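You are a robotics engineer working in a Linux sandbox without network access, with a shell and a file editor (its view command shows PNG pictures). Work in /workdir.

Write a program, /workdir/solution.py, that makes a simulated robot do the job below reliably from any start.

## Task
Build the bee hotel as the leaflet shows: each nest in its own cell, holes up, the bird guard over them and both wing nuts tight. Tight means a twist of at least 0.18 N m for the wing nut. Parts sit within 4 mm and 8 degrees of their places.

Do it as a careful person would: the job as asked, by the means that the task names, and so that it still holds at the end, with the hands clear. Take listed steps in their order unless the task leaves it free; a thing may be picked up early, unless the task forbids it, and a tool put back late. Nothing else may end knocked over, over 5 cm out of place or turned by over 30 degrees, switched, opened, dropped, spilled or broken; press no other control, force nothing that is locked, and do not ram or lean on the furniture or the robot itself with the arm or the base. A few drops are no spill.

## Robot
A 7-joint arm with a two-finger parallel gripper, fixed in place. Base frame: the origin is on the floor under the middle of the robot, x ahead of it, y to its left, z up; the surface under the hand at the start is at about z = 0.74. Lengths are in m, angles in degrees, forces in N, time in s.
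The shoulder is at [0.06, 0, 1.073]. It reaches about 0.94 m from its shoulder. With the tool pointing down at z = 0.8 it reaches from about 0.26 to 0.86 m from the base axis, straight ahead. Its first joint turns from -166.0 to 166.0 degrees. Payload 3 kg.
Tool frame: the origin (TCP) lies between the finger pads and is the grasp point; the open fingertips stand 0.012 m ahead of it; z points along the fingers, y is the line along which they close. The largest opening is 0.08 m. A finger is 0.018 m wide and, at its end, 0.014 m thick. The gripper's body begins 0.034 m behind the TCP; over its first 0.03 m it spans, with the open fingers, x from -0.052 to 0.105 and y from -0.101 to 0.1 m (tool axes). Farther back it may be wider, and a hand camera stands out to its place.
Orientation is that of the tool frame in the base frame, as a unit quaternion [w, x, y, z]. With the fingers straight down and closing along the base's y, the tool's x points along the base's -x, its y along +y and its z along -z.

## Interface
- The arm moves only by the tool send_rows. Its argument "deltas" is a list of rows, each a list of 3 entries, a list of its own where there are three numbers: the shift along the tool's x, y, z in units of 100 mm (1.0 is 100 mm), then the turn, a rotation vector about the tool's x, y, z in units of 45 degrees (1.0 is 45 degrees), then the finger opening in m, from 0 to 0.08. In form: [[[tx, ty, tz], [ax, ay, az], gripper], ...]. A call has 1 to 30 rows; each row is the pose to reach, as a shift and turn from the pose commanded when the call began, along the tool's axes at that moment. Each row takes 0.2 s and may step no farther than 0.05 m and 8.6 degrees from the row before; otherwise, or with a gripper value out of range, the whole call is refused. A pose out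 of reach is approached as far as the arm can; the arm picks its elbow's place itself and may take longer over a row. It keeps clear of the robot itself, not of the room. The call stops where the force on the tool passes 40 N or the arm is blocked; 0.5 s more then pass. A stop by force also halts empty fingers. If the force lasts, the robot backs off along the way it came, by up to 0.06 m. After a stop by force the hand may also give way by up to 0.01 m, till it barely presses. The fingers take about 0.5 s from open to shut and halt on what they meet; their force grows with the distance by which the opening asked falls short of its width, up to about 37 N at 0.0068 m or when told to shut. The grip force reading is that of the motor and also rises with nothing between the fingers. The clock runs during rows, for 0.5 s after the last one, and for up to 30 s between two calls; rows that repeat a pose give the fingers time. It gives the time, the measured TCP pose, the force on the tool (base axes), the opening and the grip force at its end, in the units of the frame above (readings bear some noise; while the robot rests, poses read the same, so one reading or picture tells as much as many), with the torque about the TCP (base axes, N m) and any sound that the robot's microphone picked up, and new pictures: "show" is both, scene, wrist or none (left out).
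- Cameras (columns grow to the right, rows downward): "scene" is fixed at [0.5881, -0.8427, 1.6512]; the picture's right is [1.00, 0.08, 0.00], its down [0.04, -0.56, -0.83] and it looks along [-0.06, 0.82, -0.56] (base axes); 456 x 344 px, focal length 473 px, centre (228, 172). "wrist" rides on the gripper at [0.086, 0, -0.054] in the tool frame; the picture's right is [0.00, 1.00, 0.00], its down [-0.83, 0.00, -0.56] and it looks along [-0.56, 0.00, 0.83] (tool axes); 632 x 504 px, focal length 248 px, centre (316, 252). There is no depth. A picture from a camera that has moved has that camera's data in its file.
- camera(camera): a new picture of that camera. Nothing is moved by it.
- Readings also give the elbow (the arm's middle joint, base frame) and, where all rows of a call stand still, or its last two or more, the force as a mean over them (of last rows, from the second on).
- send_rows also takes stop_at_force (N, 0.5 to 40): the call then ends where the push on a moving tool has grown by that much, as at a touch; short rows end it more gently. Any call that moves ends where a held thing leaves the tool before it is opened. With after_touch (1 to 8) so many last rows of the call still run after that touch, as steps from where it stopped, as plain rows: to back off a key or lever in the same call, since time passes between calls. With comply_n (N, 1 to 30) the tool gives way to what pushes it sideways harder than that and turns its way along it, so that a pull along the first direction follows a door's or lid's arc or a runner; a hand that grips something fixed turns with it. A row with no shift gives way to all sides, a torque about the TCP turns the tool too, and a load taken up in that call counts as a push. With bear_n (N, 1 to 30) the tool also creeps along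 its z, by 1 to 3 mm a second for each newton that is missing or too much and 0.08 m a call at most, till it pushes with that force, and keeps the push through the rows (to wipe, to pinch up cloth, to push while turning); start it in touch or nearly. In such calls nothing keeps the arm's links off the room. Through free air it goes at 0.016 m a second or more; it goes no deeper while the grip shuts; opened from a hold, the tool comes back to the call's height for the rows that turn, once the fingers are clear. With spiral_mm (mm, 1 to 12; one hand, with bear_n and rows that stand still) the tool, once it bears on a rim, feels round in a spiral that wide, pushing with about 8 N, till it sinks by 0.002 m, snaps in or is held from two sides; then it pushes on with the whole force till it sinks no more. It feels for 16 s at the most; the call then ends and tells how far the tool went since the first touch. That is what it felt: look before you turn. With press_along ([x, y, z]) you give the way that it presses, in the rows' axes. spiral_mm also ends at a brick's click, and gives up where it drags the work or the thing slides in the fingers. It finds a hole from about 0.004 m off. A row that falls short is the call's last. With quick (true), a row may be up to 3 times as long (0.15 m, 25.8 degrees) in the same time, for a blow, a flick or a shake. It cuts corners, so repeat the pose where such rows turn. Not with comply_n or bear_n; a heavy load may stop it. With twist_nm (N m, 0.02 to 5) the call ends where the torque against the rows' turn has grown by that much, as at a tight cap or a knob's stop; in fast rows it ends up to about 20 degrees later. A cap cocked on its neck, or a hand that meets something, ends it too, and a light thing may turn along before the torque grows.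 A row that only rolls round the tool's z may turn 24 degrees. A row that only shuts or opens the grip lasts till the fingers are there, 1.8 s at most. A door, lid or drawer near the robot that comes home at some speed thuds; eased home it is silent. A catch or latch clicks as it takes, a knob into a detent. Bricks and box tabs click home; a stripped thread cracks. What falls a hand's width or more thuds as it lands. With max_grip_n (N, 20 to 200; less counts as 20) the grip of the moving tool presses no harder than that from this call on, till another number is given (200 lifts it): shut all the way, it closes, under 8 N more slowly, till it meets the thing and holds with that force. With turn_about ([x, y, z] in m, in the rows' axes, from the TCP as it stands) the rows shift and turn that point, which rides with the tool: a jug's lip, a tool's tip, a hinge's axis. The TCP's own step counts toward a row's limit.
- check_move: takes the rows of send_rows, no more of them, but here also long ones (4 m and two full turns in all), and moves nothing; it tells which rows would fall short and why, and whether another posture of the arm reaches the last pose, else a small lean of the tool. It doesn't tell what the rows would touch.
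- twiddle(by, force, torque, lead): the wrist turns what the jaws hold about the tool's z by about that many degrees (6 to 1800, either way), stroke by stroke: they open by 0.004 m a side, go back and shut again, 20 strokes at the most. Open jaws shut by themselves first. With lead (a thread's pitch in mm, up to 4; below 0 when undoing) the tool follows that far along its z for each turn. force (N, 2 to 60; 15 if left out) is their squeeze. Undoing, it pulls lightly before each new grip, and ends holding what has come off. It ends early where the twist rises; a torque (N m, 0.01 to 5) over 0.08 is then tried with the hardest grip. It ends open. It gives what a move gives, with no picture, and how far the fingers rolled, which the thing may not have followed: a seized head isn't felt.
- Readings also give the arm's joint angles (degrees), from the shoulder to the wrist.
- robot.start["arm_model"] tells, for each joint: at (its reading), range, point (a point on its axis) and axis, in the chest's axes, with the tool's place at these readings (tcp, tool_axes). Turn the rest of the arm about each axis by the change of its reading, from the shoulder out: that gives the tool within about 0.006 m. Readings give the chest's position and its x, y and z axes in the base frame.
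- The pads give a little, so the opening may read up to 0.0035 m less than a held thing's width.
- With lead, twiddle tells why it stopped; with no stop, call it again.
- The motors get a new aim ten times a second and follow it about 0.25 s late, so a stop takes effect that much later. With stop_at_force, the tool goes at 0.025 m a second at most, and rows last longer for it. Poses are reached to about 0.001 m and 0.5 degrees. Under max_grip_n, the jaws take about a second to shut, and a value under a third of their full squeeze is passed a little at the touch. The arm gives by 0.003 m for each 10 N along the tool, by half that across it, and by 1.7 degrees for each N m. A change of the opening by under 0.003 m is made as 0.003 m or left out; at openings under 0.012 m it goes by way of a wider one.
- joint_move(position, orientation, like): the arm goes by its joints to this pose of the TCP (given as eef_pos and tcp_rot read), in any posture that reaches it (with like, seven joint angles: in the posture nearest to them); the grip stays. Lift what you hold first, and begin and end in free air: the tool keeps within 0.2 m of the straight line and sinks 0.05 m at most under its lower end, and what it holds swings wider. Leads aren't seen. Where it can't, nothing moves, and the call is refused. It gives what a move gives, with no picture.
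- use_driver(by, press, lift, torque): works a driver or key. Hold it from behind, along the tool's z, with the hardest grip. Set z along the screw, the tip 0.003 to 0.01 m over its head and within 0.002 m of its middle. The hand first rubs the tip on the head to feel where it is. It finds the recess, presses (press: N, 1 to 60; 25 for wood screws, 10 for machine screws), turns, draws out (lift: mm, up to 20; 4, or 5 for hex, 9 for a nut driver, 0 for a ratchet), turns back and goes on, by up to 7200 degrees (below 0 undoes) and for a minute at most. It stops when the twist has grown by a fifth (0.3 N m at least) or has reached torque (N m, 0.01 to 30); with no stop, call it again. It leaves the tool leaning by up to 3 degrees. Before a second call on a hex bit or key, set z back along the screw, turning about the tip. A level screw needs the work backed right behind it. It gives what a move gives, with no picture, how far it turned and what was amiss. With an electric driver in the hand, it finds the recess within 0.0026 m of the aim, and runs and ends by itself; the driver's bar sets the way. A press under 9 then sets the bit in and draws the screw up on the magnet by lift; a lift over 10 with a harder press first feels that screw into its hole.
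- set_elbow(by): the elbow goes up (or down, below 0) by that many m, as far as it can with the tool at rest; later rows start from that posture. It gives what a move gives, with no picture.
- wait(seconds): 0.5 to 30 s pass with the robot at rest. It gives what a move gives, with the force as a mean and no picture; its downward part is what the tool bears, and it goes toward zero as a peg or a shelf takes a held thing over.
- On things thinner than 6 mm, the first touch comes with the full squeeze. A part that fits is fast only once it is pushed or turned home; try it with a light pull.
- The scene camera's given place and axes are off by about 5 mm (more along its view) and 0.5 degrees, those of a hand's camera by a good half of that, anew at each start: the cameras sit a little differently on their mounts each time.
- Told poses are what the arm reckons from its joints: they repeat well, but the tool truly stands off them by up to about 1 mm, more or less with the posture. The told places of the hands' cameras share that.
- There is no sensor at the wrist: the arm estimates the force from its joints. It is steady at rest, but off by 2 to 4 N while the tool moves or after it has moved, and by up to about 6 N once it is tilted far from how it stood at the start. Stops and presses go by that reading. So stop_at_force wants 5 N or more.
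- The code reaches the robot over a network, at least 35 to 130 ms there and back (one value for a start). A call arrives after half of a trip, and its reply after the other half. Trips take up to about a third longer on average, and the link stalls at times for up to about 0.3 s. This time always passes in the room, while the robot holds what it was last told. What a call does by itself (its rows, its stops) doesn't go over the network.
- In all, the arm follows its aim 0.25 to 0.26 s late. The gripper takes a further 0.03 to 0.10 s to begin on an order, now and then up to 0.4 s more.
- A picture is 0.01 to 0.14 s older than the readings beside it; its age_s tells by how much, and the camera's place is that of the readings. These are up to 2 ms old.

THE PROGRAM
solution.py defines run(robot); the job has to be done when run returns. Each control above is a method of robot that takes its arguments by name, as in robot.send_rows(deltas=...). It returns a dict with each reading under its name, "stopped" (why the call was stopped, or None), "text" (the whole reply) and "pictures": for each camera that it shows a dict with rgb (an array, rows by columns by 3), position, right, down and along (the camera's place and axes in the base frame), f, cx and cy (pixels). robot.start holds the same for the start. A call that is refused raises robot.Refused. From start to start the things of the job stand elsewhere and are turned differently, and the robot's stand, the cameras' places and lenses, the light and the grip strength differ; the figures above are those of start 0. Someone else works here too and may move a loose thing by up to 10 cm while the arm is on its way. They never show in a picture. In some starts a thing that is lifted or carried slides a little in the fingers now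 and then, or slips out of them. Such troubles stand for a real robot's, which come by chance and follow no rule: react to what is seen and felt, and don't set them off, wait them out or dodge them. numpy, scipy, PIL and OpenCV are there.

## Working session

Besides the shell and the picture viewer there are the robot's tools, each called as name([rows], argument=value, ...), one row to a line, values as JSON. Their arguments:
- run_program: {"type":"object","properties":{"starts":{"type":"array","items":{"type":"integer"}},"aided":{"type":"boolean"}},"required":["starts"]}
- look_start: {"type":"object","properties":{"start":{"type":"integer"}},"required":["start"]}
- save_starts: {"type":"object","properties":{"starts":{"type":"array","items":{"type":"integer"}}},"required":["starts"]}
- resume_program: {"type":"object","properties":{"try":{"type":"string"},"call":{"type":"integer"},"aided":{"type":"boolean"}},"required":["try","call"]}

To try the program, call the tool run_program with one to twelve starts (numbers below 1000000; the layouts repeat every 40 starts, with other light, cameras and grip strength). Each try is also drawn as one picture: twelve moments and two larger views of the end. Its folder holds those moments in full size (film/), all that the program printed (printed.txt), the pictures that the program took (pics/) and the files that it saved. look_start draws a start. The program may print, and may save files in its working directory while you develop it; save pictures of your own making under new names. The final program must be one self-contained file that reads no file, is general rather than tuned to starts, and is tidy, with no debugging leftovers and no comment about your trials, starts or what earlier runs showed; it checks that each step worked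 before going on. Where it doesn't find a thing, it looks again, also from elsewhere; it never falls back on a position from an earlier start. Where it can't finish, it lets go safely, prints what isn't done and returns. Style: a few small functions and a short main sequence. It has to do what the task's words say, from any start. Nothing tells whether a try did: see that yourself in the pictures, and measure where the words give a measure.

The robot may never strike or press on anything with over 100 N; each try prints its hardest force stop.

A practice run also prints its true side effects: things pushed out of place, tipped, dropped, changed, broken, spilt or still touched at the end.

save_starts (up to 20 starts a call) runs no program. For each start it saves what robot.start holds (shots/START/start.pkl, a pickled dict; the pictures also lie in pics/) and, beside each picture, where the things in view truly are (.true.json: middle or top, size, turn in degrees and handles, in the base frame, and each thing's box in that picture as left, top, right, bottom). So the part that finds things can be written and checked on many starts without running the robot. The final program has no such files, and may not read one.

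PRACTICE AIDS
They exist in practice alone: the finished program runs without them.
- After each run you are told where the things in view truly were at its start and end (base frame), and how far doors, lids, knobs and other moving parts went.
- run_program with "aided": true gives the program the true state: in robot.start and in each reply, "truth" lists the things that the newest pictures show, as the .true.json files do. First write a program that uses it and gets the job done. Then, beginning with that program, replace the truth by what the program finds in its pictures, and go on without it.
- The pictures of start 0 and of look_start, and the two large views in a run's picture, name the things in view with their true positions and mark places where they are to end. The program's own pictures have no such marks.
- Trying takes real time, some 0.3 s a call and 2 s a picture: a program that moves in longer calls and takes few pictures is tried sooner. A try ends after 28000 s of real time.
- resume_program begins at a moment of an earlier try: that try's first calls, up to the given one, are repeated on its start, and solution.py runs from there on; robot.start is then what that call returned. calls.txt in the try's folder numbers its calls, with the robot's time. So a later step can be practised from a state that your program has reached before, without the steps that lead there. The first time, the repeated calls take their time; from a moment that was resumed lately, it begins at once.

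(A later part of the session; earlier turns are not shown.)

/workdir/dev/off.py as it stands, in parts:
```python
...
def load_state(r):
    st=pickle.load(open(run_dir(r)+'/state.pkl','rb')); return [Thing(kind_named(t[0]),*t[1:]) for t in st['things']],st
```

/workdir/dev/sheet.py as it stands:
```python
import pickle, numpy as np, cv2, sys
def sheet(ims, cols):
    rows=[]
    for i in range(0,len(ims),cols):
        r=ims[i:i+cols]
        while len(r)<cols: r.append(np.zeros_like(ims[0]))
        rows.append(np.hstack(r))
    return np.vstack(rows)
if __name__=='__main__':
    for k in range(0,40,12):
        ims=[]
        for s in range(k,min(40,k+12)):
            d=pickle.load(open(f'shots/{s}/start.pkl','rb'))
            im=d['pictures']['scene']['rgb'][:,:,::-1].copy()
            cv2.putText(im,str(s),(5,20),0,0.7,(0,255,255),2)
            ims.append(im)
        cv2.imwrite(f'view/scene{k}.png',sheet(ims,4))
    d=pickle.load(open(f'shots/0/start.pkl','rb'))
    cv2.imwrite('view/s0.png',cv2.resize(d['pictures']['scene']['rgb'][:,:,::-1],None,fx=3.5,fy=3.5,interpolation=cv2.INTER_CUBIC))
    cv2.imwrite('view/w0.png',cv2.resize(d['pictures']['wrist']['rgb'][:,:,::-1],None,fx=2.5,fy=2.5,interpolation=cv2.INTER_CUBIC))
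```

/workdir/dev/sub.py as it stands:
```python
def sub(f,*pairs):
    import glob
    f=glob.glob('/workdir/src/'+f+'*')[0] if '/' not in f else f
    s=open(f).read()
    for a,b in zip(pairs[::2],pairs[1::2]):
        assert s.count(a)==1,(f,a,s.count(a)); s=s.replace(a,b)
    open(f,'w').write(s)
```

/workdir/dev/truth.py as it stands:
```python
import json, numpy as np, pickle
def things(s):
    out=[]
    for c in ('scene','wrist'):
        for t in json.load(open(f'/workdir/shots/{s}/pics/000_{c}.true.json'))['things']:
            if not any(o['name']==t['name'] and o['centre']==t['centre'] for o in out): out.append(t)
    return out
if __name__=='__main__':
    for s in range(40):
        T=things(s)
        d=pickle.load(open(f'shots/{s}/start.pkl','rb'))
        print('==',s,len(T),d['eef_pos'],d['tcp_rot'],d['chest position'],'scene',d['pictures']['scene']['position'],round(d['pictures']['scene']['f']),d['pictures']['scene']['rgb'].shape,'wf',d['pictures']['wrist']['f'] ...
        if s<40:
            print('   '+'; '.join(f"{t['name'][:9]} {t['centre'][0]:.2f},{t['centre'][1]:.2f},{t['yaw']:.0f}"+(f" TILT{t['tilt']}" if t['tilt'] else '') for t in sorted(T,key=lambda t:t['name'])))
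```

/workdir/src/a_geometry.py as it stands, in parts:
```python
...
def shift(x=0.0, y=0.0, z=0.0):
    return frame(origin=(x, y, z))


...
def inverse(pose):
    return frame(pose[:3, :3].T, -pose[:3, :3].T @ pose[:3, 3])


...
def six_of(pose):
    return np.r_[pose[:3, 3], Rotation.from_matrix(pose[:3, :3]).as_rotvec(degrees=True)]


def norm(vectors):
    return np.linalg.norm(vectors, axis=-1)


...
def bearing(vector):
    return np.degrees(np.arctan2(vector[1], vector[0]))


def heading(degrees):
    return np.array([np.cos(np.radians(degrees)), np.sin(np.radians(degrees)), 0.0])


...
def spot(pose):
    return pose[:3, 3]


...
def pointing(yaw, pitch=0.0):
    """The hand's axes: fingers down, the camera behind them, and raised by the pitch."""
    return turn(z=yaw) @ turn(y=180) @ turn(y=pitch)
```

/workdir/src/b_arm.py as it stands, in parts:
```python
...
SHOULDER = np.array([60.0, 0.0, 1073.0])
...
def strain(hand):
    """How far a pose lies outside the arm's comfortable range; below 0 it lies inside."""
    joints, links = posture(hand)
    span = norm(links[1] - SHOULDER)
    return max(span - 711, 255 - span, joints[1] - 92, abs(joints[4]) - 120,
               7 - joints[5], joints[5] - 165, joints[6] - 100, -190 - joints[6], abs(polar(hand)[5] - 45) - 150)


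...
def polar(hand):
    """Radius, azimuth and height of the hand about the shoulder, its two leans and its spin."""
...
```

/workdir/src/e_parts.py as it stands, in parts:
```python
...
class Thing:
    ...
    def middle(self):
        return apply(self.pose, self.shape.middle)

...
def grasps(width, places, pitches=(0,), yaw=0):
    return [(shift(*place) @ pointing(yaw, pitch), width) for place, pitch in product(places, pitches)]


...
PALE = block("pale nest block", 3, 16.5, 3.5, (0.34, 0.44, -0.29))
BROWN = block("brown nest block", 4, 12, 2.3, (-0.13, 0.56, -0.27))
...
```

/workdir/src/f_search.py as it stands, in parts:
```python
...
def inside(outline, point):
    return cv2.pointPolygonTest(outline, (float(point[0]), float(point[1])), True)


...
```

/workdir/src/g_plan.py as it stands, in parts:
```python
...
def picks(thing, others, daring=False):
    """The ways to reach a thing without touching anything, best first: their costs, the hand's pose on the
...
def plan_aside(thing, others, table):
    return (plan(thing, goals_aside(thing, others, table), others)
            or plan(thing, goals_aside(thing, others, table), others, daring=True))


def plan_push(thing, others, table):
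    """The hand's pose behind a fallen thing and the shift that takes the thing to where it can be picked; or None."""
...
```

```bash
cd /workdir; cat src/j_main.py; cat dev/instr.py dev/off.py dev/build.sh
```

```text
# ---------------------------------------------------------------- the job

STUDS = (-61, 61)
STEPS = [(LONG, shift(0, 0, 12.5)), (SHORT, standing(-29, 0, 12.5, 90)), (SHORT, standing(29, 0, 12.5, 90)),
         *((SPACER, shift(0, y, 82.5)) for y in STUDS),
         (LOG, shift(0, 93.5, 12.5)), (REED, shift(0, 29, 12.5)), (PALE, shift(-58, 29, 12.5)), (RED, shift(58, 29, 12.5)),
         (BROWN, shift(0, -29, 12.5)), (GREY, shift(-58, -29, 12.5)), (REED, shift(58, -29, 12.5)),
         (GUARD, shift(0, 0, 120.5))]
KINDS = [CASE, LEAFLET, LONG, SHORT, SHORT, BOARD, GUARD, LOG, PALE, RED, GREY, BROWN, REED, REED, NUT, NUT, SPACER, SPACER]


def give_up(bench, trouble):
    with suppress(Trouble, bench.arm.robot.Refused):
        free_hand(bench)
    left = [thing.kind.name for thing in bench.things if thing.kind.grasps and thing.seat is None]
    print(f"Not finished: {trouble}. Not built in: {', '.join(left) or 'nothing'}.")


def run(robot):
    bench = Bench(robot, KINDS)
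    try:
        persist(bench, survey)
        for kind, seat in STEPS:
            persist(bench, build_in, kind, seat)
        for y in STUDS:
            persist(bench, screw_on, shift(0, y, 142))
        print("The bee hotel is built and both wing nuts are tight.")
    except Trouble as trouble:
        give_up(bench, trouble)


# ---- development instrumentation
import pickle as _pk, traceback as _tb, time as _time
np.set_printoptions(precision=2,suppress=True,linewidth=200)
_TRUTH={}; _L=open('log.txt','w'); _N=[0]; _B=[None]; _FITS=[]; _J=[]
def log(*a): print(f'[{_N[0]}]',*a,file=_L,flush=True)
class _Robot:
    def __init__(s,r): s.r=r; s.start=r.start; s.Refused=r.Refused
    def __getattr__(s,n):
        def f(**k):
            o=getattr(s.r,n)(**k); _N[0]+=1
            if 'joint angles' in o: _J.append((_N[0],n,o['joint angles'],o['eef_pos'],o['elbow']))
            if n=='camera': s.last=o
            elif o.get('stopped') or 'out of reach' in o['text'] or 'sound' in o['text'] or 'heard' in o['text']:
                log('  CALL',n,{a:b for a,b in k.items() if a!='deltas'},'|',' ; '.join(l for l in o['text'].split('\n') if not l.startswith(('chest','elbow','tcp_rot','joints allow','time_s','truth','wrist_t','grasp_f'))).replace('the commanded pose','').replace('joint angles','j')[:330])
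            return o
        return f
_KEYS={'stopped','text','time_s','eef_pos','tcp_rot','ft_force','wrist_torque','opening','grasp_force','joint angles','elbow','chest position','chest axes','pictures','mean force',"joints allow a turn about the tool's z of",'truth'}
_fit=fit; _infind=[0]
def _name(shape): return next((v.name for v in globals().values() if isinstance(v,Kind) and v.shape is shape),'?')
def fit(shape,pose,views,slack,others=(),pivot=None):
    q,sh=_fit(shape,pose,views,slack,others,pivot)
    if not _infind[0]:
        pv=standing(*apply(pose,shape.middle),bearing(pose[:3,0])) if pivot is None else pivot
        log('   fit',_name(shape),'hand' if pivot is not None else '',f'{sh:.2f}',six_of(inverse(pv)@q@inverse(pose)@pv),[v.n for v in views])
        _FITS.append(dict(name=_name(shape),before=pose,after=q,share=sh,slack=slack,pivot=pivot,views=[(v.n,v.hand,v.gap) for v in views],mount=_B[0].arm.mount,others=[(t.kind.name,t.pose) for t in others]))
    return q,sh
_find=find
def find(kind,*a):
    _infind[0]=1; LOGF.clear(); t=_find(kind,*a); _infind[0]=0
    rows=sorted([(round(c*s*s,2),round(c,2),round(float(s),2)) for _,_,_,c,s,o in LOGF if not o])[::-1][:3]
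    log('  find',kind.name,t and (t.middle.round(0),round(t.pose[2,2],1)),[tuple(map(float,r)) for r in rows]); return t
_look=Arm.look
def _lk(s):
    was=s.pose; v=_look(s); v.n=_N[0]; v.gap=s.gap; e=six_of(inverse(was)@s.pose)
    if abs(e).max()>0.7: log('   pose off',e)
    b=_B[0]; tr=s.robot.last.get('truth')
    if b and tr:
        _TRUTH[_N[0]]=tr
        for t in b.things:
            c=[x for x in tr if x['name'].endswith(t.kind.name)]
            if not c or t.kind in (CASE,LEAFLET,BOARD) or (t.lost and _N[0]<30): continue
            m=apply(s.pose@inverse(b.grasp),t.shape.middle) if t is b.held else t.middle
            x=min(c,key=lambda x:norm(1000*np.array(x['centre'])-m)); e=1000*np.array(x['centre'])-m
            if t is b.held: log('   TRUE held',t.kind.name,'err(tool)',e@s.pose[:3,:3],'tilt',x['tilt'],'believed',round(np.degrees(np.arccos(min(1,abs((s.pose@inverse(b.grasp))[2,2])))),1))
            elif norm(e)>6 and (len(c)>1 or sum(o.kind is t.kind for o in b.things)==1): log('   TRUE off',t.kind.name,e,'at',x['centre'],'tilt',x['tilt'])
    return v
Arm.look=_lk
def _wrap(owner,name,show):
    f=getattr(owner,name) if owner else globals()[name]
    def g(*a,**k):
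        t=_time.process_time()
        try: r=f(*a,**k)
        except Trouble as e: log(' TROUBLE in',name,':',e); raise
        s=show(r,*a,**k)
        if s is not None: log(s,f'({_time.process_time()-t:.1f}s)' if _time.process_time()-t>2 else '')
        return r
    setattr(owner,name,g) if owner else globals().__setitem__(name,g)
_wrap(Arm,'feel',lambda r,s,goal,*a,**k:f'  feel {r} left {spot(s.pose)-spot(goal)}')
_wrap(Arm,'grip',lambda r,s,o:f'  grip {o} gap {s.gap:.1f} f {s.reply["grasp_force"]}')
_wrap(None,'plan',lambda r,t,*a:None if t not in _B[0].things else f' plan {t.kind.name} '+(f'{polar(t.pose@r[0][0])} g {spot(r[0][1])} w {r[0][2]} goal {polar(r[1])[:3]} up {r[1][2,2]:.1f}' if r else 'NONE'))
_wrap(None,'line_up',lambda r,b,*a,**k:f'  lined up rise {r[1]} {polar(b.arm.pose)} in case {six_of(inverse(b.case.pose)@r[0])}')
_wrap(None,'build_in',lambda r,b,k,*a:f'=== build_in {k.name} {bool(r)} t={b.arm.reply["time_s"]}')
_wrap(None,'tighten',lambda r,b,*a:f'=== tighten {r} z={b.arm.pose[2,3]-75-15.5-TABLE:.1f} t={b.arm.reply["time_s"]}')
_wrap(Arm,'twist_at_rest',lambda r,s:f'  twist reading {r} gap {s.gap:.1f} z {s.pose[2,3]-15.5-TABLE:.1f}')
_wrap(Bench,'review',lambda r,s,p:f'  reviewed {p} lost {[t.kind.name for t in s.things if t.lost]}')
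_wrap(None,'mottle',lambda r,v,p,o:f'  mottle {r:.3f}')
_wrap(None,'set_aside',lambda r,b,t:f'=== set_aside {t.kind.name} {r} fallen {t.fallen}')
_wrap(Arm,'unwind',lambda r,s,g:f'  unwound {s.reply["joint angles"]}')
_search=Bench.search; _miss=[0]
def _srch(s,t):
    try: _search(s,t)
    except Trouble:
        _miss[0]+=1
        if _miss[0]>1: raise RuntimeError('dev: gave up on '+t.kind.name)
        raise
Bench.search=_srch
_wrap(None,'put_down',lambda r,b:'  put down')
_init=Bench.__init__
Bench.__init__=lambda s,*a:(_init(s,*a),_B.__setitem__(0,s))[0]
_wrap(None,'recover',lambda r,b:f'=== recovered')
_wrap(None,'survey',lambda r,b,*a:f'=== surveyed, mount {six_of(inverse(CAMERA)@b.arm.mount)} bias {spot(b.arm.bias)}')
_run=run
def run(robot):
    try: _run(_Robot(robot))
    except Exception: s=_tb.format_exc(); log(s); print(s.strip().split('\n')[-1][:200])
    b=_B[0]; _pk.dump(dict(things=[(t.kind.name,t.pose,t.seat,t.lost) for t in b.things],mount=b.arm.mount,bias=b.arm.bias,table=b.table,middle=b.middle,call=_N[0]),open('state.pkl','wb'))
    _pk.dump(_J,open('joints.pkl','wb')); _pk.dump(_FITS,open('fits.pkl','wb')); _pk.dump(_TRUTH,open('truth.pkl','wb'))
"""Offline helpers: load run pictures as Views."""
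import sys,glob,json,os,pickle,time,re
sys.path.insert(0,'/workdir/dev')
for f in sorted(glob.glob('/workdir/src/*.py')): exec(compile(open(f).read(),f,'exec'))
from sheet import sheet
import truth as _t
class FakeArm:
    def __init__(s): s.mount=CAMERA; s.gap=80; s.bias=np.eye(4)
def picture(f):
    p=json.load(open(f[:-4]+'.json')); p['rgb']=cv2.imread(f)[...,::-1].copy(); return p
def mkview(p,arm,gap=80):
    arm.pose=arm.bias@camera_pose(p)@inverse(CAMERA); arm.gap=gap; v=View(p,arm); v.rgb=p['rgb']; return v
def run_dir(r): return glob.glob(f'/workdir/runs/{r}*')[0] if not os.path.isdir(r) else r
def run_views(r,which=slice(1,9),arm=None):
    arm=arm or FakeArm(); fs=sorted(glob.glob(run_dir(r)+'/pics/*_wrist.png'))[which]
    return arm,[mkview(picture(f),arm) for f in fs]
KEY={'bee hotel case':'case','long divider':'long','short divider':'short','spacer':'spacer','pale nest block':'pale','reed bundle':'reed','red nest block':'red','grey nest block':'grey','brown nest block':'brown','nest log':'log','bird guard':'guard','wing nut':'nut'}
def true_pose(t):
    c=1000*np.array(t['centre']); n=KEY.get(t['name']); P=standing(*c,t['yaw'])
    if n=='case': return P@shift(0,-35.4,-74.5)
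    if n=='spacer' and t['tilt']>45: return P@turn(x=90)@shift(z=-19)
    return P@shift(z=-{'long':35,'short':35,'spacer':19,'guard':8,'nut':11}.get(n,45))
def truths(start): return [(KEY[t['name']],true_pose(t)) for t in _t.things(start%40) if t['name'] in KEY]
def overlay(v,items,fx=2,box=None,others=()):
    pts=[v.trace(s,p,p,others)[0] for s,p in items]; allp=np.vstack(pts+[np.zeros((0,2))])
    if box is None: x0,y0,x1,y1=0,0,632,470
    elif len(box)==2:
        c=(allp.max(0)+allp.min(0))/2 if len(allp) else np.array([316,252]); x0,y0=np.clip(c-np.array(box)/2,0,np.array([632,504])-box).astype(int); x1,y1=x0+box[0],y0+box[1]
    else: x0,y0,x1,y1=box
    im=cv2.resize(v.rgb[y0:y1,x0:x1,::-1],None,fx=fx,fy=fx,interpolation=cv2.INTER_CUBIC)
    for p in (allp+0.5-[x0,y0])*fx-0.5: cv2.circle(im,(int(round(p[0])),int(round(p[1]))),1 if fx>1.5 else 0,(255,0,255),-1)
    return im
np.set_printoptions(precision=2,suppress=True,linewidth=160)
K=dict(case=CASE,long=LONG,short=SHORT,spacer=SPACER,pale=PALE,red=RED,grey=GREY,brown=BROWN,log=LOG,reed=REED,guard=GUARD,nut=NUT,board=BOARD,leaflet=LEAFLET)
def kind_named(n): return next(v for v in globals().values() if isinstance(v,Kind) and v.name==n)
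class Replay:
    def __init__(s,r):
        s.d=run_dir(r); s.F=pickle.load(open(s.d+'/fits.pkl','rb')); s.files=sorted(glob.glob(s.d+'/pics/*_wrist.png')); s.arm=FakeArm()
        s.cams=[int(l.split()[0]) for l in open(s.d+'/calls.txt') if l.split()[-1]=='camera']
        s.files=[f for f in s.files if not f.endswith('/000_wrist.png')]
    def view(s,n,hand,gap):
        p=picture(s.files[s.cams.index(n)]); s.arm.pose=hand; s.arm.gap=gap; v=View(p,s.arm); v.rgb=p['rgb']; v.n=n; v.age=p.get('age_s'); return v
    def get(s,n,name=None,k=0):
        f=[f for f in s.F if f['views'][0][0]==n and (name is None or f['name'].startswith(name))][k]; s.arm.mount=f['mount']
        f['V']=[s.view(*v) for v in f['views']]; f['shape']=kind_named(f['name']).shape; f['O']=[Thing(kind_named(a),b) for a,b in f['others']]; return f
    def show(s,n,name=None,fx=1.5,box=None,which='after',k=0):
        f=s.get(n,name,k); im=overlay(f['V'][0],[(f['shape'],f[which])],fx,box,f['O']); cv2.putText(im,f"{n} {f['share']:.2f}",(5,20),0,0.6,(0,255,255),2); return im
def load_state(r):
    st=pickle.load(open(run_dir(r)+'/state.pkl','rb')); return [Thing(kind_named(t[0]),*t[1:]) for t in st['things']],st
#!/bin/bash
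# usage: dev/build.sh file...   (default: all of src)
cd /workdir
if [ $# -eq 0 ]; then cat src/*.py > solution.py; else cat "$@" > solution.py; fi
python -m py_compile solution.py && wc -l solution.py
```

```bash
cd /workdir; cat > dev/t6.py <<'EOF'
exec(open('/workdir/dev/off.py').read())
things,st=load_state('043_start50')
t=[x for x in things if x.kind is BROWN][0]
print(t.middle, polar(t.pose)[:2], bearing(t.pose[:3,0]), t.lost, 'inside table', inside(st['table'],t.middle))
others=[x for x in things if x is not t and not x.lost]
for o in others: print(o.kind.name, o.middle.round(0), norm(o.middle[:2]-t.middle[:2]).round(0), o.seat is not None)
az=polar(t.pose)[1]
# which hands are reachable at all?
for pitch in (30,38,45,52,60,70):
  for z in (825,):
    for dyaw in (0,15,25,39):
        r=[r for r in range(700,1000,5) if strain(shift(*(SHOULDER[:2]+r*heading(az)[:2]),z)@pointing(az+dyaw,pitch))<0]
        print(pitch,dyaw,max(r) if r else None,end=' | ')
  print()
EOF
python dev/t6.py; ls runs | tail -12; tail -5 runs/043_start50*/log.txt
```

```text
[487.1  792.57 785.  ] [900.32  61.68] 11.21548961514794 False inside table 186.97252573558862
case [539. 529. 813.] 268.0 False
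leaflet [778. 673. 872.] 314.0 False
long divider [511. 508. 788.] 286.0 True
short divider [493. 531. 787.] 262.0 True
short divider [528. 485. 788.] 311.0 True
divider board [616. 207. 754.] 599.0 False
bird guard [736. 389. 748.] 475.0 False
nest log [585. 564. 797.] 248.0 True
pale nest block [499. 572. 797.] 221.0 True
red nest block [569. 479. 797.] 324.0 True
grey nest block [306. 473. 785.] 367.0 False
reed bundle [534. 525. 797.] 271.0 True
reed bundle [239. 716. 785.] 260.0 False
wing nut [687. 139. 770.] 683.0 False
wing nut [646.  98. 770.] 713.0 False
spacer [462. 471. 842.] 323.0 True
spacer [559. 545. 841.] 258.0 True
30 0 None | 30 15 None | 30 25 None | 30 39 705 | 
38 0 None | 38 15 None | 38 25 None | 38 39 None | 
45 0 None | 45 15 None | 45 25 None | 45 39 None | 
52 0 None | 52 15 None | 52 25 None | 52 39 None | 
60 0 None | 60 15 None | 60 25 None | 60 39 None | 
70 0 None | 70 15 None | 70 25 None | 70 39 None | 
041_start60
041_start62
042_start60
042_start62
043_start49
043_start50
043_start57
043_start58
043_start61
043_start63
043_start64
043_start65
[676]    pose off [-0.37  0.77  0.27  0.12 -0.19  0.19]
[682]    pose off [ 0.29  1.19 -0.09 -0.09  0.11 -0.15]
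[682]   find brown nest block (array([487., 793., 785.]), np.float64(1.0)) [(0.28, 0.46, 0.77), (0.02, 0.13, 0.42), (0.01, 0.15, 0.22)]
[682]  TROUBLE in build_in : the hand can't get at the brown nest block
[683]   grip 87.8 gap 79.8 f 0.1 
```

```bash
cd /workdir; cat > dev/t6.py <<'EOF'
exec(open('/workdir/dev/off.py').read())
things,st=load_state('043_start50')
t=[x for x in things if x.kind is BROWN][0]
az=polar(t.pose)[1]
for sgn,off in ((-1,0),(1,180)):
 for pitch in (30,38,45,52,60,70):
  for z in (825,800):
    for dyaw in (0,15,25,39):
        r=[r for r in range(700,1000,5) if strain(shift(*(SHOULDER[:2]+r*heading(az)[:2]),z)@pointing(az+off+dyaw,sgn*pitch))<0]
        print(pitch,z,dyaw,max(r) if r else None,end=' | ')
  print()
for r in (880,890,900,910):
  for pitch in (45,52,60,70):
    print(r,pitch,[round(strain(shift(*(SHOULDER[:2]+r*heading(az)[:2]),z)@pointing(az+180,pitch))) for z in (825,860,895,930)])
EOF
python dev/t6.py; grep -n "brown" runs/043_start50*/log.txt | head -30; grep -n "brown" runs/043_start50*/printed.txt | head
```

```text
30 825 0 880 | 30 825 15 875 | 30 825 25 870 | 30 825 39 860 | 30 800 0 875 | 30 800 15 870 | 30 800 25 865 | 30 800 39 855 | 
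38 825 0 890 | 38 825 15 890 | 38 825 25 880 | 38 825 39 870 | 38 800 0 885 | 38 800 15 885 | 38 800 25 875 | 38 800 39 865 | 
45 825 0 900 | 45 825 15 890 | 45 825 25 885 | 45 825 39 875 | 45 800 0 890 | 45 800 15 880 | 45 800 25 880 | 45 800 39 870 | 
52 825 0 815 | 52 825 15 830 | 52 825 25 880 | 52 825 39 880 | 52 800 0 815 | 52 800 15 825 | 52 800 25 870 | 52 800 39 875 | 
60 825 0 None | 60 825 15 850 | 60 825 25 875 | 60 825 39 880 | 60 800 0 None | 60 800 15 845 | 60 800 25 870 | 60 800 39 875 | 
70 825 0 None | 70 825 15 None | 70 825 25 885 | 70 825 39 880 | 70 800 0 None | 70 800 15 None | 70 800 25 880 | 70 800 39 875 | 
30 825 0 880 | 30 825 15 720 | 30 825 25 None | 30 825 39 None | 30 800 0 875 | 30 800 15 735 | 30 800 25 None | 30 800 39 None | 
38 825 0 890 | 38 825 15 810 | 38 825 25 None | 38 825 39 None | 38 800 0 885 | 38 800 15 815 | 38 800 25 None | 38 800 39 None | 
45 825 0 900 | 45 825 15 None | 45 825 25 None | 45 825 39 None | 45 800 0 890 | 45 800 15 None | 45 800 25 None | 45 800 39 None | 
52 825 0 815 | 52 825 15 830 | 52 825 25 None | 52 825 39 None | 52 800 0 815 | 52 800 15 825 | 52 800 25 None | 52 800 39 None | 
60 825 0 None | 60 825 15 None | 60 825 25 None | 60 825 39 None | 60 800 0 None | 60 800 15 None | 60 800 25 None | 60 800 39 None | 
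70 825 0 None | 70 825 15 None | 70 825 25 None | 70 825 39 None | 70 800 0 None | 70 800 15 None | 70 800 25 None | 70 800 39 None | 
880 45 [2, 1, 0, -2]
880 52 [62, 60, 60, 62]
880 60 [37, 34, 34, 35]
880 70 [60, 60, 6, 5]
890 45 [-1, -1, -3, -5]
890 52 [72, 70, 70, 6]
890 60 [47, 44, 44, 45]
890 70 [60, 17, 15, 15]
900 45 [0, -4, -5, -7]
900 52 [6, 6, 5, 4]
900 60 [57, 54, 54, 55]
900 70 [60, 27, 25, 25]
910 45 [9, 2, -3, -7]
910 52 [7, 2, 2, 1]
910 60 [67, 64, 64, 65]
910 70 [60, 37, 35, 35]
15:[24]   find brown nest block (array([472., 717., 785.]), np.float64(1.0)) [(0.3, 0.5, 0.77), (0.02, 0.13, 0.4), (0.01, 0.12, 0.22)]
474:[353]  plan brown nest block [827.13  60.13 825.   -11.38  -9.78 130.68] g [ 0.  0. 85.] w 50 goal [650.23  49.   752.5 ] up 1.0 
476:[355]    fit brown nest block  0.84 [ 0.76  0.64 -0.   -0.   -0.   -0.35] [355]
477:[357]    TRUE off brown nest block [15.49 75.94  0.  ] at [0.488, 0.794, 0.785] tilt 0
478:[357]    fit brown nest block  0.06 [ 1.5   5.11 -0.   -0.    0.    0.58] [357]
479:[357]  TROUBLE in build_in : the brown nest block is not where it was
481:[362]    TRUE off brown nest block [15.49 75.94  0.  ] at [0.488, 0.794, 0.785] tilt 0
482:[364]    TRUE off brown nest block [15.49 75.94  0.  ] at [0.488, 0.794, 0.785] tilt 0
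483:[366]    TRUE off brown nest block [15.49 75.94  0.  ] at [0.488, 0.794, 0.785] tilt 0
485:[366]    fit brown nest block  0.12 [ 2.99  0.16 -0.   -0.    0.   -2.26] [362, 364, 366]
486:[366]   find brown nest block (array([488., 793., 785.]), np.float64(1.0)) [(0.34, 0.6, 0.75), (0.01, 0.14, 0.23), (0.01, 0.13, 0.31)]
489:[366]  plan brown nest block NONE 
490:[366]  plan brown nest block NONE 
491:[366]  plan brown nest block NONE 
492:[366] === set_aside brown nest block False fallen False 
493:[366]  plan brown nest block NONE 
494:[366]  plan brown nest block NONE 
495:[366]  plan brown nest block NONE 
496:[366]  plan brown nest block NONE 
499:[382]   find brown nest block (array([487., 793., 785.]), np.float64(1.0)) [(0.29, 0.45, 0.8), (0.02, 0.13, 0.43), (0.01, 0.14, 0.24)]
500:[382]  TROUBLE in build_in : the hand can't get at the brown nest block
507:[391]  plan brown nest block NONE 
508:[391]  plan brown nest block NONE 
509:[391]  plan brown nest block NONE 
510:[391] === set_aside brown nest block False fallen False 
511:[391]  plan brown nest block NONE 
512:[391]  plan brown nest block NONE 
513:[391]  plan brown nest block NONE 
514:[391]  plan brown nest block NONE 
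517:[407]   find brown nest block (array([487., 793., 785.]), np.float64(1.0)) [(0.28, 0.46, 0.78), (0.02, 0.13, 0.38), (0.01, 0.15, 0.2)]
1:Not finished: the hand can't get at the brown nest block. Not built in: bird guard, grey nest block, brown nest block, reed bundle, wing nut, wing nut.
```

```bash
cd /workdir; python - <<'EOF'
import sys; sys.path.insert(0,'dev')
from sub import sub
sub('e_','''    kind.spare_grasps = grasps(50, [(-14, 0, 85)], (45, 52)) + grasps(50, [(-21, 0, z) for z in (45, 20, 70)], (90, 70, 110))
''','''    kind.spare_grasps = grasps(50, [(22, 0, z) for z in (45, 20, 70)], (90, 70, 110))
    for s in (-1, 1):
        kind.spare_grasps += grasps(50, [(s * 17, 0, 83)], (s * 38, s * 45)) + grasps(70, [(s * 3, s * 3, 83)], (s * 38, s * 45), 45)
''')
EOF
cat > dev/t6.py <<'EOF'
exec(open('/workdir/dev/off.py').read())
for r,k in (('043_start50',BROWN),('043_start49',PALE)):
    things,st=load_state(r)
    t=[x for x in things if x.kind is k][0]
    others=[x for x in things if x is not t and not x.lost]
    t0=time.time(); P=picks(t,others,True); print(len(P),time.time()-t0)
    for c,reach,grasp,w in P[:5]: print(round(c),polar(t.pose@reach),w,six_of(inverse(reach)@grasp), strain(t.pose@reach))
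    t0=time.time(); p=plan_aside(t,others,st['table']); print(p and (polar(t.pose@p[0][0]),p[0][2],polar(p[1])),time.time()-t0)
    if t.fallen:
        t0=time.time(); p=plan_push(t,others,st['table']); print(t.middle, t.pose[:3,2], p and (spot(p[0]),p[0][:3,:3],p[1]),time.time()-t0)
EOF
python dev/t6.py
```

```text
70 0.5348372459411621
56 [896.1   61.71 823.    -3.64 -37.83  -5.49] 70 [0. 0. 0. 0. 0. 0.] 2.8440604438268338
58 [896.1   61.71 823.    -4.31 -44.79  -5.49] 70 [0. 0. 0. 0. 0. 0.] -2.5620993923156448
61 [896.1   61.71 823.    -3.64 -37.83 174.51] 70 [   6.69    0.      5.22 -110.82    0.    141.84] 2.8440604438269474
63 [896.1   61.71 823.    -4.31 -44.79 174.51] 70 [   6.      0.      6.   -127.28   -0.    127.28] -2.5620993923157585
72 [896.1   61.71 823.     2.81 -38.3   -3.42] 70 [ 0.  0.  0.  6. -0.  0.] 2.200310514496664
(array([896.1 ,  61.71, 823.  ,  -3.64, -37.83,  -5.49]), 70, array([670.,  88., 740.,   0.,   0., 180.])) 0.618638277053833
18 1.4894051551818848
47 [433.59  54.1  787.    -5.24  -8.52  58.38] 50 [   0.    -17.85   25.49 -100.      0.      0.  ] -4.159015695478011
50 [433.59  54.1  787.    -3.15  -5.11  58.38] 50 [  0.   -19.58  24.18 -96.     0.     0.  ] 0.14153943302259986
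58 [433.59  54.1  787.    -4.31  -9.    70.41] 50 [  4.15 -17.4   25.46 -99.63  -9.65   9.65] -5.311105166103808
67 [433.59  54.1  787.    -2.59  -5.4   70.39] 50 [  4.33 -19.12  24.16 -95.63  -9.56   9.56] 0.90448571369586
76 [433.59  54.1  787.    -3.66  -4.74  46.37] 50 [ -4.33 -19.12  24.16 -95.63   9.56  -9.56] -0.6749289840748611
(array([426.92,  52.61, 783.6 ,  31.48, -30.68,  33.79]), 50, array([640.,  -4., 740.,   0.,   0., 180.])) 1.7303149700164795
[304.71 374.32 765.  ] [ 0.38 -0.92  0.  ] (array([334.52, 302.24, 774.  ]), array([[-0.92, -0.38,  0.  ],
       [-0.38,  0.92,  0.  ],
       [-0.  ,  0.  , -1.  ]]), array([-19.11,  46.2 ,   0.  ])) 0.21839547157287598
```

```bash
cd /workdir; dev/build.sh src/*.py dev/instr.py
```

```text
1686 solution.py
```

run_program(starts=[49,50,65,67,68,69,70,71], aided=true)

```text
start 49: the program ran to its end; ended at 250 s after 137 calls; force stops 0; side effects: none; picture: runs/044_start49/film.png
truly, at the start (base frame, m): bee hotel case middle [0.432, 0.471, 0.814], turned 40.0 degrees; long divider middle [0.535, 0.238, 0.79], turned -45.0 degrees; short divider middle [0.472, 0.214, 0.79], turned -45.0 degrees; spacer middle [0.479, 0.173, 0.774], turned 147.0 degrees; short divider middle [0.431, 0.173, 0.79], turned -45.0 degrees; spacer middle [0.612, 0.066, 0.759], turned -148.0 degrees; pale nest block middle [0.326, 0.31, 0.785], turned -80.0 degrees; reed bundle middle [0.222, 0.383, 0.785], turned -153.0 degrees; red nest block middle [0.222, 0.604, 0.785], turned -130.0 degrees; grey nest block middle [0.031, 0.73, 0.785], turned 26.0 degrees; brown nest block middle [0.143, 0.449, 0.785], turned 1.0 degrees; reed bundle middle [0.056, 0.618, 0.785], turned 59.0 degrees;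 nest log middle [0.342, 0.619, 0.785], turned -69.0 degrees; bird guard middle [0.698, 0.293, 0.748], turned -125.0 degrees; wing nut middle [0.582, 0.104, 0.772], turned -45.0 degrees; wing nut middle [0.541, 0.063, 0.772], turned -45.0 degrees
truly, at the end (base frame, m): bee hotel case middle [0.432, 0.471, 0.814], turned 40.0 degrees; long divider middle [0.456, 0.444, 0.788], turned -140.0 degrees; short divider middle [0.477, 0.463, 0.788], turned -49.0 degrees; spacer middle [0.486, 0.22, 0.786], turned 110.0 degrees; short divider middle [0.433, 0.425, 0.788], turned -50.0 degrees; spacer middle [0.495, 0.398, 0.842], turned -138.0 degrees; pale nest block middle [0.326, 0.31, 0.785], turned -80.0 degrees; reed bundle middle [0.222, 0.383, 0.785], turned -153.0 degrees; red nest block middle [0.222, 0.604, 0.785], turned -130.0 degrees; grey nest block middle [0.031, 0.73, 0.785], turned 26.0 degrees; brown nest block middle [0.143, 0.449, 0.785], turned 1.0 degrees; reed bundle middle [0.056, 0.618, 0.785], turned 59.0 degrees; nest log middle [0.342, 0.619, 0.785], turned -69.0 degrees; bird guard middle [0.698, 0.293, 0.748], turned -125.0 degrees; wing nut middle [0.585, 0.107, 0.772], turned -46.0 degrees; wing nut middle [0.544, 0.067, 0.772], turned -46.0 degrees
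TypeError: <lambda>() got an unexpected keyword argument 'daring'

start 50: the program ran to its end; ended at 657 s after 397 calls; force stops 0; side effects: none; picture: runs/044_start50/film.png
truly, at the start (base frame, m): bee hotel case middle [0.538, 0.53, 0.814], turned -53.0 degrees; long divider middle [0.641, 0.274, 0.79], turned -45.0 degrees; short divider middle [0.578, 0.25, 0.79], turned -45.0 degrees; spacer middle [0.39, 0.406, 0.759], turned 61.0 degrees; short divider middle [0.537, 0.209, 0.79], turned -45.0 degrees; spacer middle [0.622, 0.354, 0.759], turned -3.0 degrees; pale nest block middle [0.33, 0.618, 0.785], turned -148.0 degrees; reed bundle middle [0.239, 0.716, 0.785], turned 144.0 degrees; red nest block middle [0.345, 0.745, 0.785], turned -28.0 degrees; grey nest block middle [0.306, 0.474, 0.785], turned 104.0 degrees; brown nest block middle [0.472, 0.718, 0.785], turned 10.0 degrees; reed bundle middle [0.073, 0.754, 0.785], turned -74.0 degrees; nest log middle [0.231, 0.536, 0.785], turned 111.0 degrees; bird guard middle [0.737, 0.389, 0.748], turned -41.0 degrees; wing nut middle [0.688, 0.139, 0.772], turned -45.0 degrees; wing nut middle [0.647, 0.098, 0.772], turned -45.0 degrees
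truly, at the end (base frame, m): bee hotel case middle [0.538, 0.53, 0.814], turned -53.0 degrees; long divider middle [0.51, 0.509, 0.788], turned -53.0 degrees; spacer middle [0.559, 0.545, 0.842], turned 162.0 degrees; short divider middle [0.527, 0.486, 0.788], turned -143.0 degrees; spacer middle [0.461, 0.472, 0.842], turned 5.0 degrees; pale nest block middle [0.499, 0.572, 0.798], turned -143.0 degrees; reed bundle middle [0.522, 0.444, 0.798], turned 106.0 degrees; red nest block middle [0.568, 0.479, 0.798], turned -53.0 degrees; grey nest block middle [0.453, 0.537, 0.798], turned 127.0 degrees; brown nest block middle [0.486, 0.491, 0.798], turned -143.0 degrees; reed bundle middle [0.534, 0.527, 0.798], turned -22.0 degrees; nest log middle [0.585, 0.565, 0.798], turned 72.0 degrees; bird guard middle [0.689, 0.342, 0.756], turned -43.0 degrees; wing nut middle [0.688, 0.139, 0.772], turned -45.0 degrees; wing nut middle [0.647, 0.098, 0.772], turned -45.0 degrees
RuntimeError: dev: gave up on bird guard

start 65: the program ran to its end; ended at 765 s after 449 calls; force stops 0; side effects: none; picture: runs/044_start65/film.png
truly, at the start (base frame, m): bee hotel case middle [0.457, 0.487, 0.814], turned 47.0 degrees; long divider middle [0.604, 0.181, 0.79], turned -45.0 degrees; short divider middle [0.54, 0.156, 0.79], turned -45.0 degrees; spacer middle [0.389, 0.233, 0.759], turned 83.0 degrees; short divider middle [0.5, 0.115, 0.79], turned -45.0 degrees; spacer middle [0.762, 0.248, 0.762], turned -140.0 degrees; pale nest block middle [0.107, 0.8, 0.785], turned 46.0 degrees; reed bundle middle [0.212, 0.511, 0.785], turned 115.0 degrees; red nest block middle [0.37, 0.643, 0.785], turned 88.0 degrees; grey nest block middle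 [0.277, 0.401, 0.785], turned -84.0 degrees; brown nest block middle [0.264, 0.752, 0.785], turned 158.0 degrees; reed bundle middle [0.153, 0.654, 0.785], turned -133.0 degrees; nest log middle [0.088, 0.56, 0.785], turned 13.0 degrees; bird guard middle [0.719, 0.29, 0.748], turned -34.0 degrees; wing nut middle [0.652, 0.047, 0.772], turned -45.0 degrees; wing nut middle [0.611, 0.006, 0.772], turned -45.0 degrees
truly, at the end (base frame, m): bee hotel case middle [0.459, 0.483, 0.814], turned 46.0 degrees; long divider middle [0.485, 0.458, 0.788], turned -134.0 degrees; short divider middle [0.464, 0.438, 0.788], turned -44.0 degrees; short divider middle [0.505, 0.479, 0.788], turned -44.0 degrees; spacer middle [0.441, 0.501, 0.842], turned -110.0 degrees; pale nest block middle [0.424, 0.437, 0.798], turned 136.0 degrees; reed bundle middle [0.546, 0.479, 0.798], turned 116.0 degrees; red nest block middle [0.505, 0.52, 0.798], turned 47.0 degrees; grey nest block middle [0.464, 0.397, 0.798], turned -135.0 degrees; brown nest block middle [0.505, 0.439, 0.798], turned 136.0 degrees; reed bundle middle [0.463, 0.479, 0.798], turned 92.0 degrees; nest log middle [0.418, 0.522, 0.798], turned -11.0 degrees; bird guard middle [0.484, 0.459, 0.869], turned 46.0 degrees; wing nut middle [0.529, 0.416, 0.888], turned -158.0 degrees; wing nut middle [0.441, 0.501, 0.888], turned -163.0 degrees; leaflet middle [0.617, 0.681, 0.873], turned -39.0 degrees
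The bee hotel is built and both wing nuts are tight.

start 67: the program ran to its end; ended at 792 s after 464 calls; force stops 0; side effects: none; picture: runs/044_start67/film.png
truly, at the start (base frame, m): bee hotel case middle [0.288, 0.451, 0.814], turned 146.0 degrees; long divider middle [0.512, 0.249, 0.79], turned -38.0 degrees; short divider middle [0.452, 0.217, 0.79], turned -38.0 degrees; spacer middle [0.568, 0.415, 0.762], turned 6.0 degrees; short divider middle [0.416, 0.171, 0.79], turned -38.0 degrees; spacer middle [0.686, 0.29, 0.746], turned 47.0 degrees; pale nest block middle [0.459, 0.612, 0.785], turned 46.0 degrees; reed bundle middle [0.28, 0.694, 0.785], turned 154.0 degrees; red nest block middle [0.178, 0.71, 0.785], turned 131.0 degrees; grey nest block middle [0.122, 0.66, 0.785], turned 73.0 degrees; brown nest block middle [0.081, 0.567, 0.785], turned -164.0 degrees; reed bundle middle [0.016, 0.65, 0.785], turned 145.0 degrees; nest log middle [0.054, 0.773, 0.785], turned 105.0 degrees; bird guard middle [0.598, 0.382, 0.748], turned -44.0 degrees; wing nut middle [0.575, 0.121, 0.772], turned -38.0 degrees; wing nut middle [0.539, 0.075, 0.772], turned -38.0 degrees
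truly, at the end (base frame, m): bee hotel case middle [0.287, 0.451, 0.814], turned 145.0 degrees; long divider middle [0.307, 0.48, 0.788], turned -35.0 degrees; short divider middle [0.284, 0.496, 0.788], turned -125.0 degrees; short divider middle [0.331, 0.463, 0.788], turned -125.0 degrees; spacer middle [0.272, 0.429, 0.842], turned -47.0 degrees; pale nest block middle [0.339, 0.423, 0.798], turned 55.0 degrees; reed bundle middle [0.276, 0.535, 0.798], turned 149.0 degrees; red nest block middle [0.243, 0.488, 0.798], turned -125.0 degrees; grey nest block middle [0.372, 0.471, 0.798], turned 55.0 degrees; brown nest block middle [0.325, 0.503, 0.798], turned -34.0 degrees; reed bundle middle [0.29, 0.455, 0.798], turned 81.0 degrees; nest log middle [0.254, 0.403, 0.798], turned 51.0 degrees; bird guard middle [0.307, 0.48, 0.869], turned -35.0 degrees; wing nut middle [0.342, 0.53, 0.888], turned -69.0 degrees; wing nut middle [0.272, 0.43, 0.888], turned -87.0 degrees; divider board middle [0.497, 0.181, 0.754], turned -37.0 degrees
The bee hotel is built and both wing nuts are tight.

start 68: the program ran to its end; ended at 1024 s after 601 calls; force stops 0; side effects: none; picture: runs/044_start68/film.png
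truly, at the start (base frame, m): bee hotel case middle [0.366, 0.545, 0.814], turned 43.0 degrees; long divider middle [0.519, 0.336, 0.79], turned -49.0 degrees; short divider middle [0.454, 0.317, 0.79], turned -49.0 degrees; spacer middle [0.579, 0.052, 0.759], turned 164.0 degrees; short divider middle [0.411, 0.279, 0.79], turned -49.0 degrees; spacer middle [0.541, 0.418, 0.759], turned 147.0 degrees; pale nest block middle [0.201, 0.463, 0.785], turned -127.0 degrees; reed bundle middle [0.075, 0.53, 0.785], turned -2.0 degrees; red nest block middle [0.311, 0.841, 0.785], turned -44.0 degrees; grey nest block middle [0.207, 0.814, 0.785], turned 28.0 degrees; brown nest block middle [0.061, 0.679, 0.785], turned 158.0 degrees; reed bundle middle [0.251, 0.399, 0.785], turned -125.0 degrees; nest log middle [0.223, 0.709, 0.785], turned 74.0 degrees; bird guard middle [0.746, 0.376, 0.748], turned -9.0 degrees; wing nut middle [0.557, 0.199, 0.772], turned -49.0 degrees; wing nut middle [0.513, 0.161, 0.772], turned -49.0 degrees
truly, at the end (base frame, m): bee hotel case middle [0.366, 0.545, 0.814], turned 43.0 degrees; long divider middle [0.391, 0.519, 0.788], turned -137.0 degrees; short divider middle [0.369, 0.499, 0.788], turned -47.0 degrees; spacer middle [0.349, 0.564, 0.842], turned -147.0 degrees; short divider middle [0.412, 0.538, 0.788], turned -47.0 degrees; spacer middle [0.432, 0.474, 0.842], turned 171.0 degrees; pale nest block middle [0.328, 0.5, 0.798], turned 133.0 degrees; reed bundle middle [0.453, 0.536, 0.798], turned -34.0 degrees; red nest block middle [0.414, 0.579, 0.798], turned 44.0 degrees; grey nest block middle [0.369, 0.458, 0.798], turned 43.0 degrees; brown nest block middle [0.409, 0.498, 0.798], turned -46.0 degrees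; reed bundle middle [0.37, 0.54, 0.798], turned 113.0 degrees; nest log middle [0.325, 0.586, 0.798], turned 62.0 degrees; bird guard middle [0.391, 0.519, 0.869], turned 43.0 degrees; wing nut middle [0.433, 0.475, 0.888], turned -173.0 degrees; wing nut middle [0.349, 0.563, 0.888], turned -163.0 degrees
The bee hotel is built and both wing nuts are tight.

start 69: the program ran to its end; ended at 1654 s after 973 calls; force stops 1, the hardest at 40 N; side effects: none; picture: runs/044_start69/film.png
truly, at the start (base frame, m): bee hotel case middle [0.576, 0.097, 0.814], turned 86.0 degrees; long divider middle [0.429, -0.227, 0.79], turned -91.0 degrees; short divider middle [0.368, -0.198, 0.79], turned -91.0 degrees; spacer middle [0.376, -0.077, 0.759], turned -174.0 degrees; short divider middle [0.31, -0.197, 0.79], turned -91.0 degrees; spacer middle [0.458, -0.375, 0.759], turned 68.0 degrees; pale nest block middle [0.397, 0.189, 0.785], turned 112.0 degrees; reed bundle middle [0.324, 0.47, 0.785], turned 124.0 degrees; red nest block middle [0.524, 0.336, 0.785], turned 153.0 degrees; grey nest block middle [0.389, 0.375, 0.785], turned -122.0 degrees; brown nest block middle [0.645, 0.366, 0.785], turned 160.0 degrees; reed bundle middle [0.322, 0.092, 0.785], turned -55.0 degrees; nest log middle [0.618, 0.521, 0.785], turned 67.0 degrees; bird guard middle [0.616, -0.288, 0.748], turned -39.0 degrees; wing nut middle [0.366, -0.354, 0.772], turned -91.0 degrees; wing nut middle [0.308, -0.353, 0.772], turned -91.0 degrees
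truly, at the end (base frame, m): bee hotel case middle [0.576, 0.097, 0.814], turned 86.0 degrees; long divider middle [0.611, 0.095, 0.788], turned -94.0 degrees; short divider middle [0.609, 0.065, 0.788], turned 176.0 degrees; spacer middle [0.551, 0.099, 0.842], turned -147.0 degrees; short divider middle [0.613, 0.123, 0.788], turned -4.0 degrees; pale nest block middle [0.579, 0.039, 0.798], turned 85.0 degrees; reed bundle middle [0.643, 0.149, 0.798], turned 75.0 degrees; red nest block middle [0.586, 0.154, 0.798], turned 176.0 degrees; grey nest block middle [0.635, 0.034, 0.798], turned 86.0 degrees; brown nest block middle [0.64, 0.092, 0.798], turned -93.0 degrees; reed bundle middle [0.583, 0.097, 0.798], turned -89.0 degrees; nest log middle [0.518, 0.101, 0.798], turned 8.0 degrees; bird guard middle [0.612, 0.095, 0.869], turned -94.0 degrees; wing nut middle [0.55, 0.099, 0.888], turned 58.0 degrees; leaflet middle [0.836, 0.112, 0.873], turned -88.0 degrees
The bee hotel is built and both wing nuts are tight.

start 70: the program ran to its end; ended at 774 s after 458 calls; force stops 0; side effects: none; picture: runs/044_start70/film.png
truly, at the start (base frame, m): bee hotel case middle [0.639, 0.266, 0.814], turned -134.0 degrees; long divider middle [0.744, 0.042, 0.79], turned -39.0 degrees; short divider middle [0.683, 0.011, 0.79], turned -39.0 degrees; spacer middle [0.842, 0.043, 0.759], turned -167.0 degrees; short divider middle [0.647, -0.034, 0.79], turned -39.0 degrees; spacer middle [0.788, -0.214, 0.759], turned -157.0 degrees; pale nest block middle [0.486, 0.094, 0.785], turned 37.0 degrees; reed bundle middle [0.3, 0.39, 0.785], turned -147.0 degrees; red nest block middle [0.203, 0.449, 0.785], turned -144.0 degrees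; grey nest block middle [0.534, 0.599, 0.785], turned -175.0 degrees; brown nest block middle [0.212, 0.584, 0.785], turned 6.0 degrees; reed bundle middle [0.493, 0.358, 0.785], turned 32.0 degrees; nest log middle [0.567, 0.478, 0.785], turned -118.0 degrees; bird guard middle [0.865, 0.124, 0.748], turned 136.0 degrees; wing nut middle [0.805, -0.086, 0.772], turned -39.0 degrees; wing nut middle [0.769, -0.131, 0.772], turned -39.0 degrees
truly, at the end (base frame, m): bee hotel case middle [0.639, 0.265, 0.814], turned -134.0 degrees; long divider middle [0.613, 0.29, 0.788], turned 46.0 degrees; short divider middle [0.633, 0.31, 0.788], turned 136.0 degrees; spacer middle [0.657, 0.247, 0.842], turned 176.0 degrees; short divider middle [0.593, 0.269, 0.788], turned 136.0 degrees; pale nest block middle [0.674, 0.311, 0.798], turned 46.0 degrees; reed bundle middle [0.633, 0.268, 0.798], turned -146.0 degrees; red nest block middle [0.593, 0.228, 0.798], turned 136.0 degrees; grey nest block middle [0.632, 0.35, 0.798], turned -134.0 degrees; brown nest block middle [0.591, 0.31, 0.798], turned -134.0 degrees; reed bundle middle [0.552, 0.267, 0.798], turned 3.0 degrees; nest log middle [0.68, 0.224, 0.798], turned -102.0 degrees; bird guard middle [0.613, 0.289, 0.869], turned -134.0 degrees; wing nut middle [0.569, 0.332, 0.888], turned 16.0 degrees; wing nut middle [0.657, 0.247, 0.888], turned 3.0 degrees; leaflet middle [0.814, 0.442, 0.873], turned -45.0 degrees
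The bee hotel is built and both wing nuts are tight.

start 71: the program ran to its end; ended at 1024 s after 587 calls; force stops 0; side effects: none; picture: runs/044_start71/film.png
truly, at the start (base frame, m): bee hotel case middle [0.494, 0.486, 0.814], turned 34.0 degrees; long divider middle [0.599, 0.246, 0.79], turned -47.0 degrees; short divider middle [0.534, 0.225, 0.79], turned -47.0 degrees; spacer middle [0.751, 0.164, 0.759], turned 53.0 degrees; short divider middle [0.492, 0.186, 0.79], turned -47.0 degrees; spacer middle [0.625, 0.418, 0.746], turned -128.0 degrees; pale nest block middle [0.281, 0.383, 0.785], turned 141.0 degrees; reed bundle middle [0.437, 0.687, 0.785], turned 10.0 degrees; red nest block middle [0.15, 0.548, 0.785], turned 68.0 degrees; grey nest block middle [0.265, 0.507, 0.785], turned -6.0 degrees; brown nest block middle [0.324, 0.735, 0.785], turned -150.0 degrees; reed bundle middle [0.343, 0.305, 0.785], turned 89.0 degrees; nest log middle [0.18, 0.646, 0.785], turned -175.0 degrees; bird guard middle [0.716, 0.323, 0.748], turned -34.0 degrees; wing nut middle [0.64, 0.11, 0.772], turned -47.0 degrees; wing nut middle [0.598, 0.071, 0.772], turned -47.0 degrees
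truly, at the end (base frame, m): bee hotel case middle [0.493, 0.486, 0.814], turned 34.0 degrees; long divider middle [0.513, 0.456, 0.788], turned -146.0 degrees; short divider middle [0.488, 0.44, 0.788], turned -56.0 degrees; spacer middle [0.547, 0.405, 0.842], turned 65.0 degrees; short divider middle [0.537, 0.472, 0.788], turned -56.0 degrees; pale nest block middle [0.448, 0.448, 0.798], turned 33.0 degrees; reed bundle middle [0.496, 0.481, 0.798], turned -122.0 degrees; red nest block middle [0.544, 0.512, 0.798], turned -56.0 degrees; grey nest block middle [0.481, 0.399, 0.798], turned 34.0 degrees; brown nest block middle [0.53, 0.432, 0.798], turned -146.0 degrees; reed bundle middle [0.578, 0.464, 0.798], turned 92.0 degrees; nest log middle [0.46, 0.533, 0.798], turned 159.0 degrees; bird guard middle [0.513, 0.457, 0.869], turned 33.0 degrees; wing nut middle [0.547, 0.405, 0.888], turned 177.0 degrees; wing nut middle [0.479, 0.507, 0.888], turned 168.0 degrees; leaflet middle [0.719, 0.654, 0.873], turned -44.0 degrees
The bee hotel is built and both wing nuts are tight.
```

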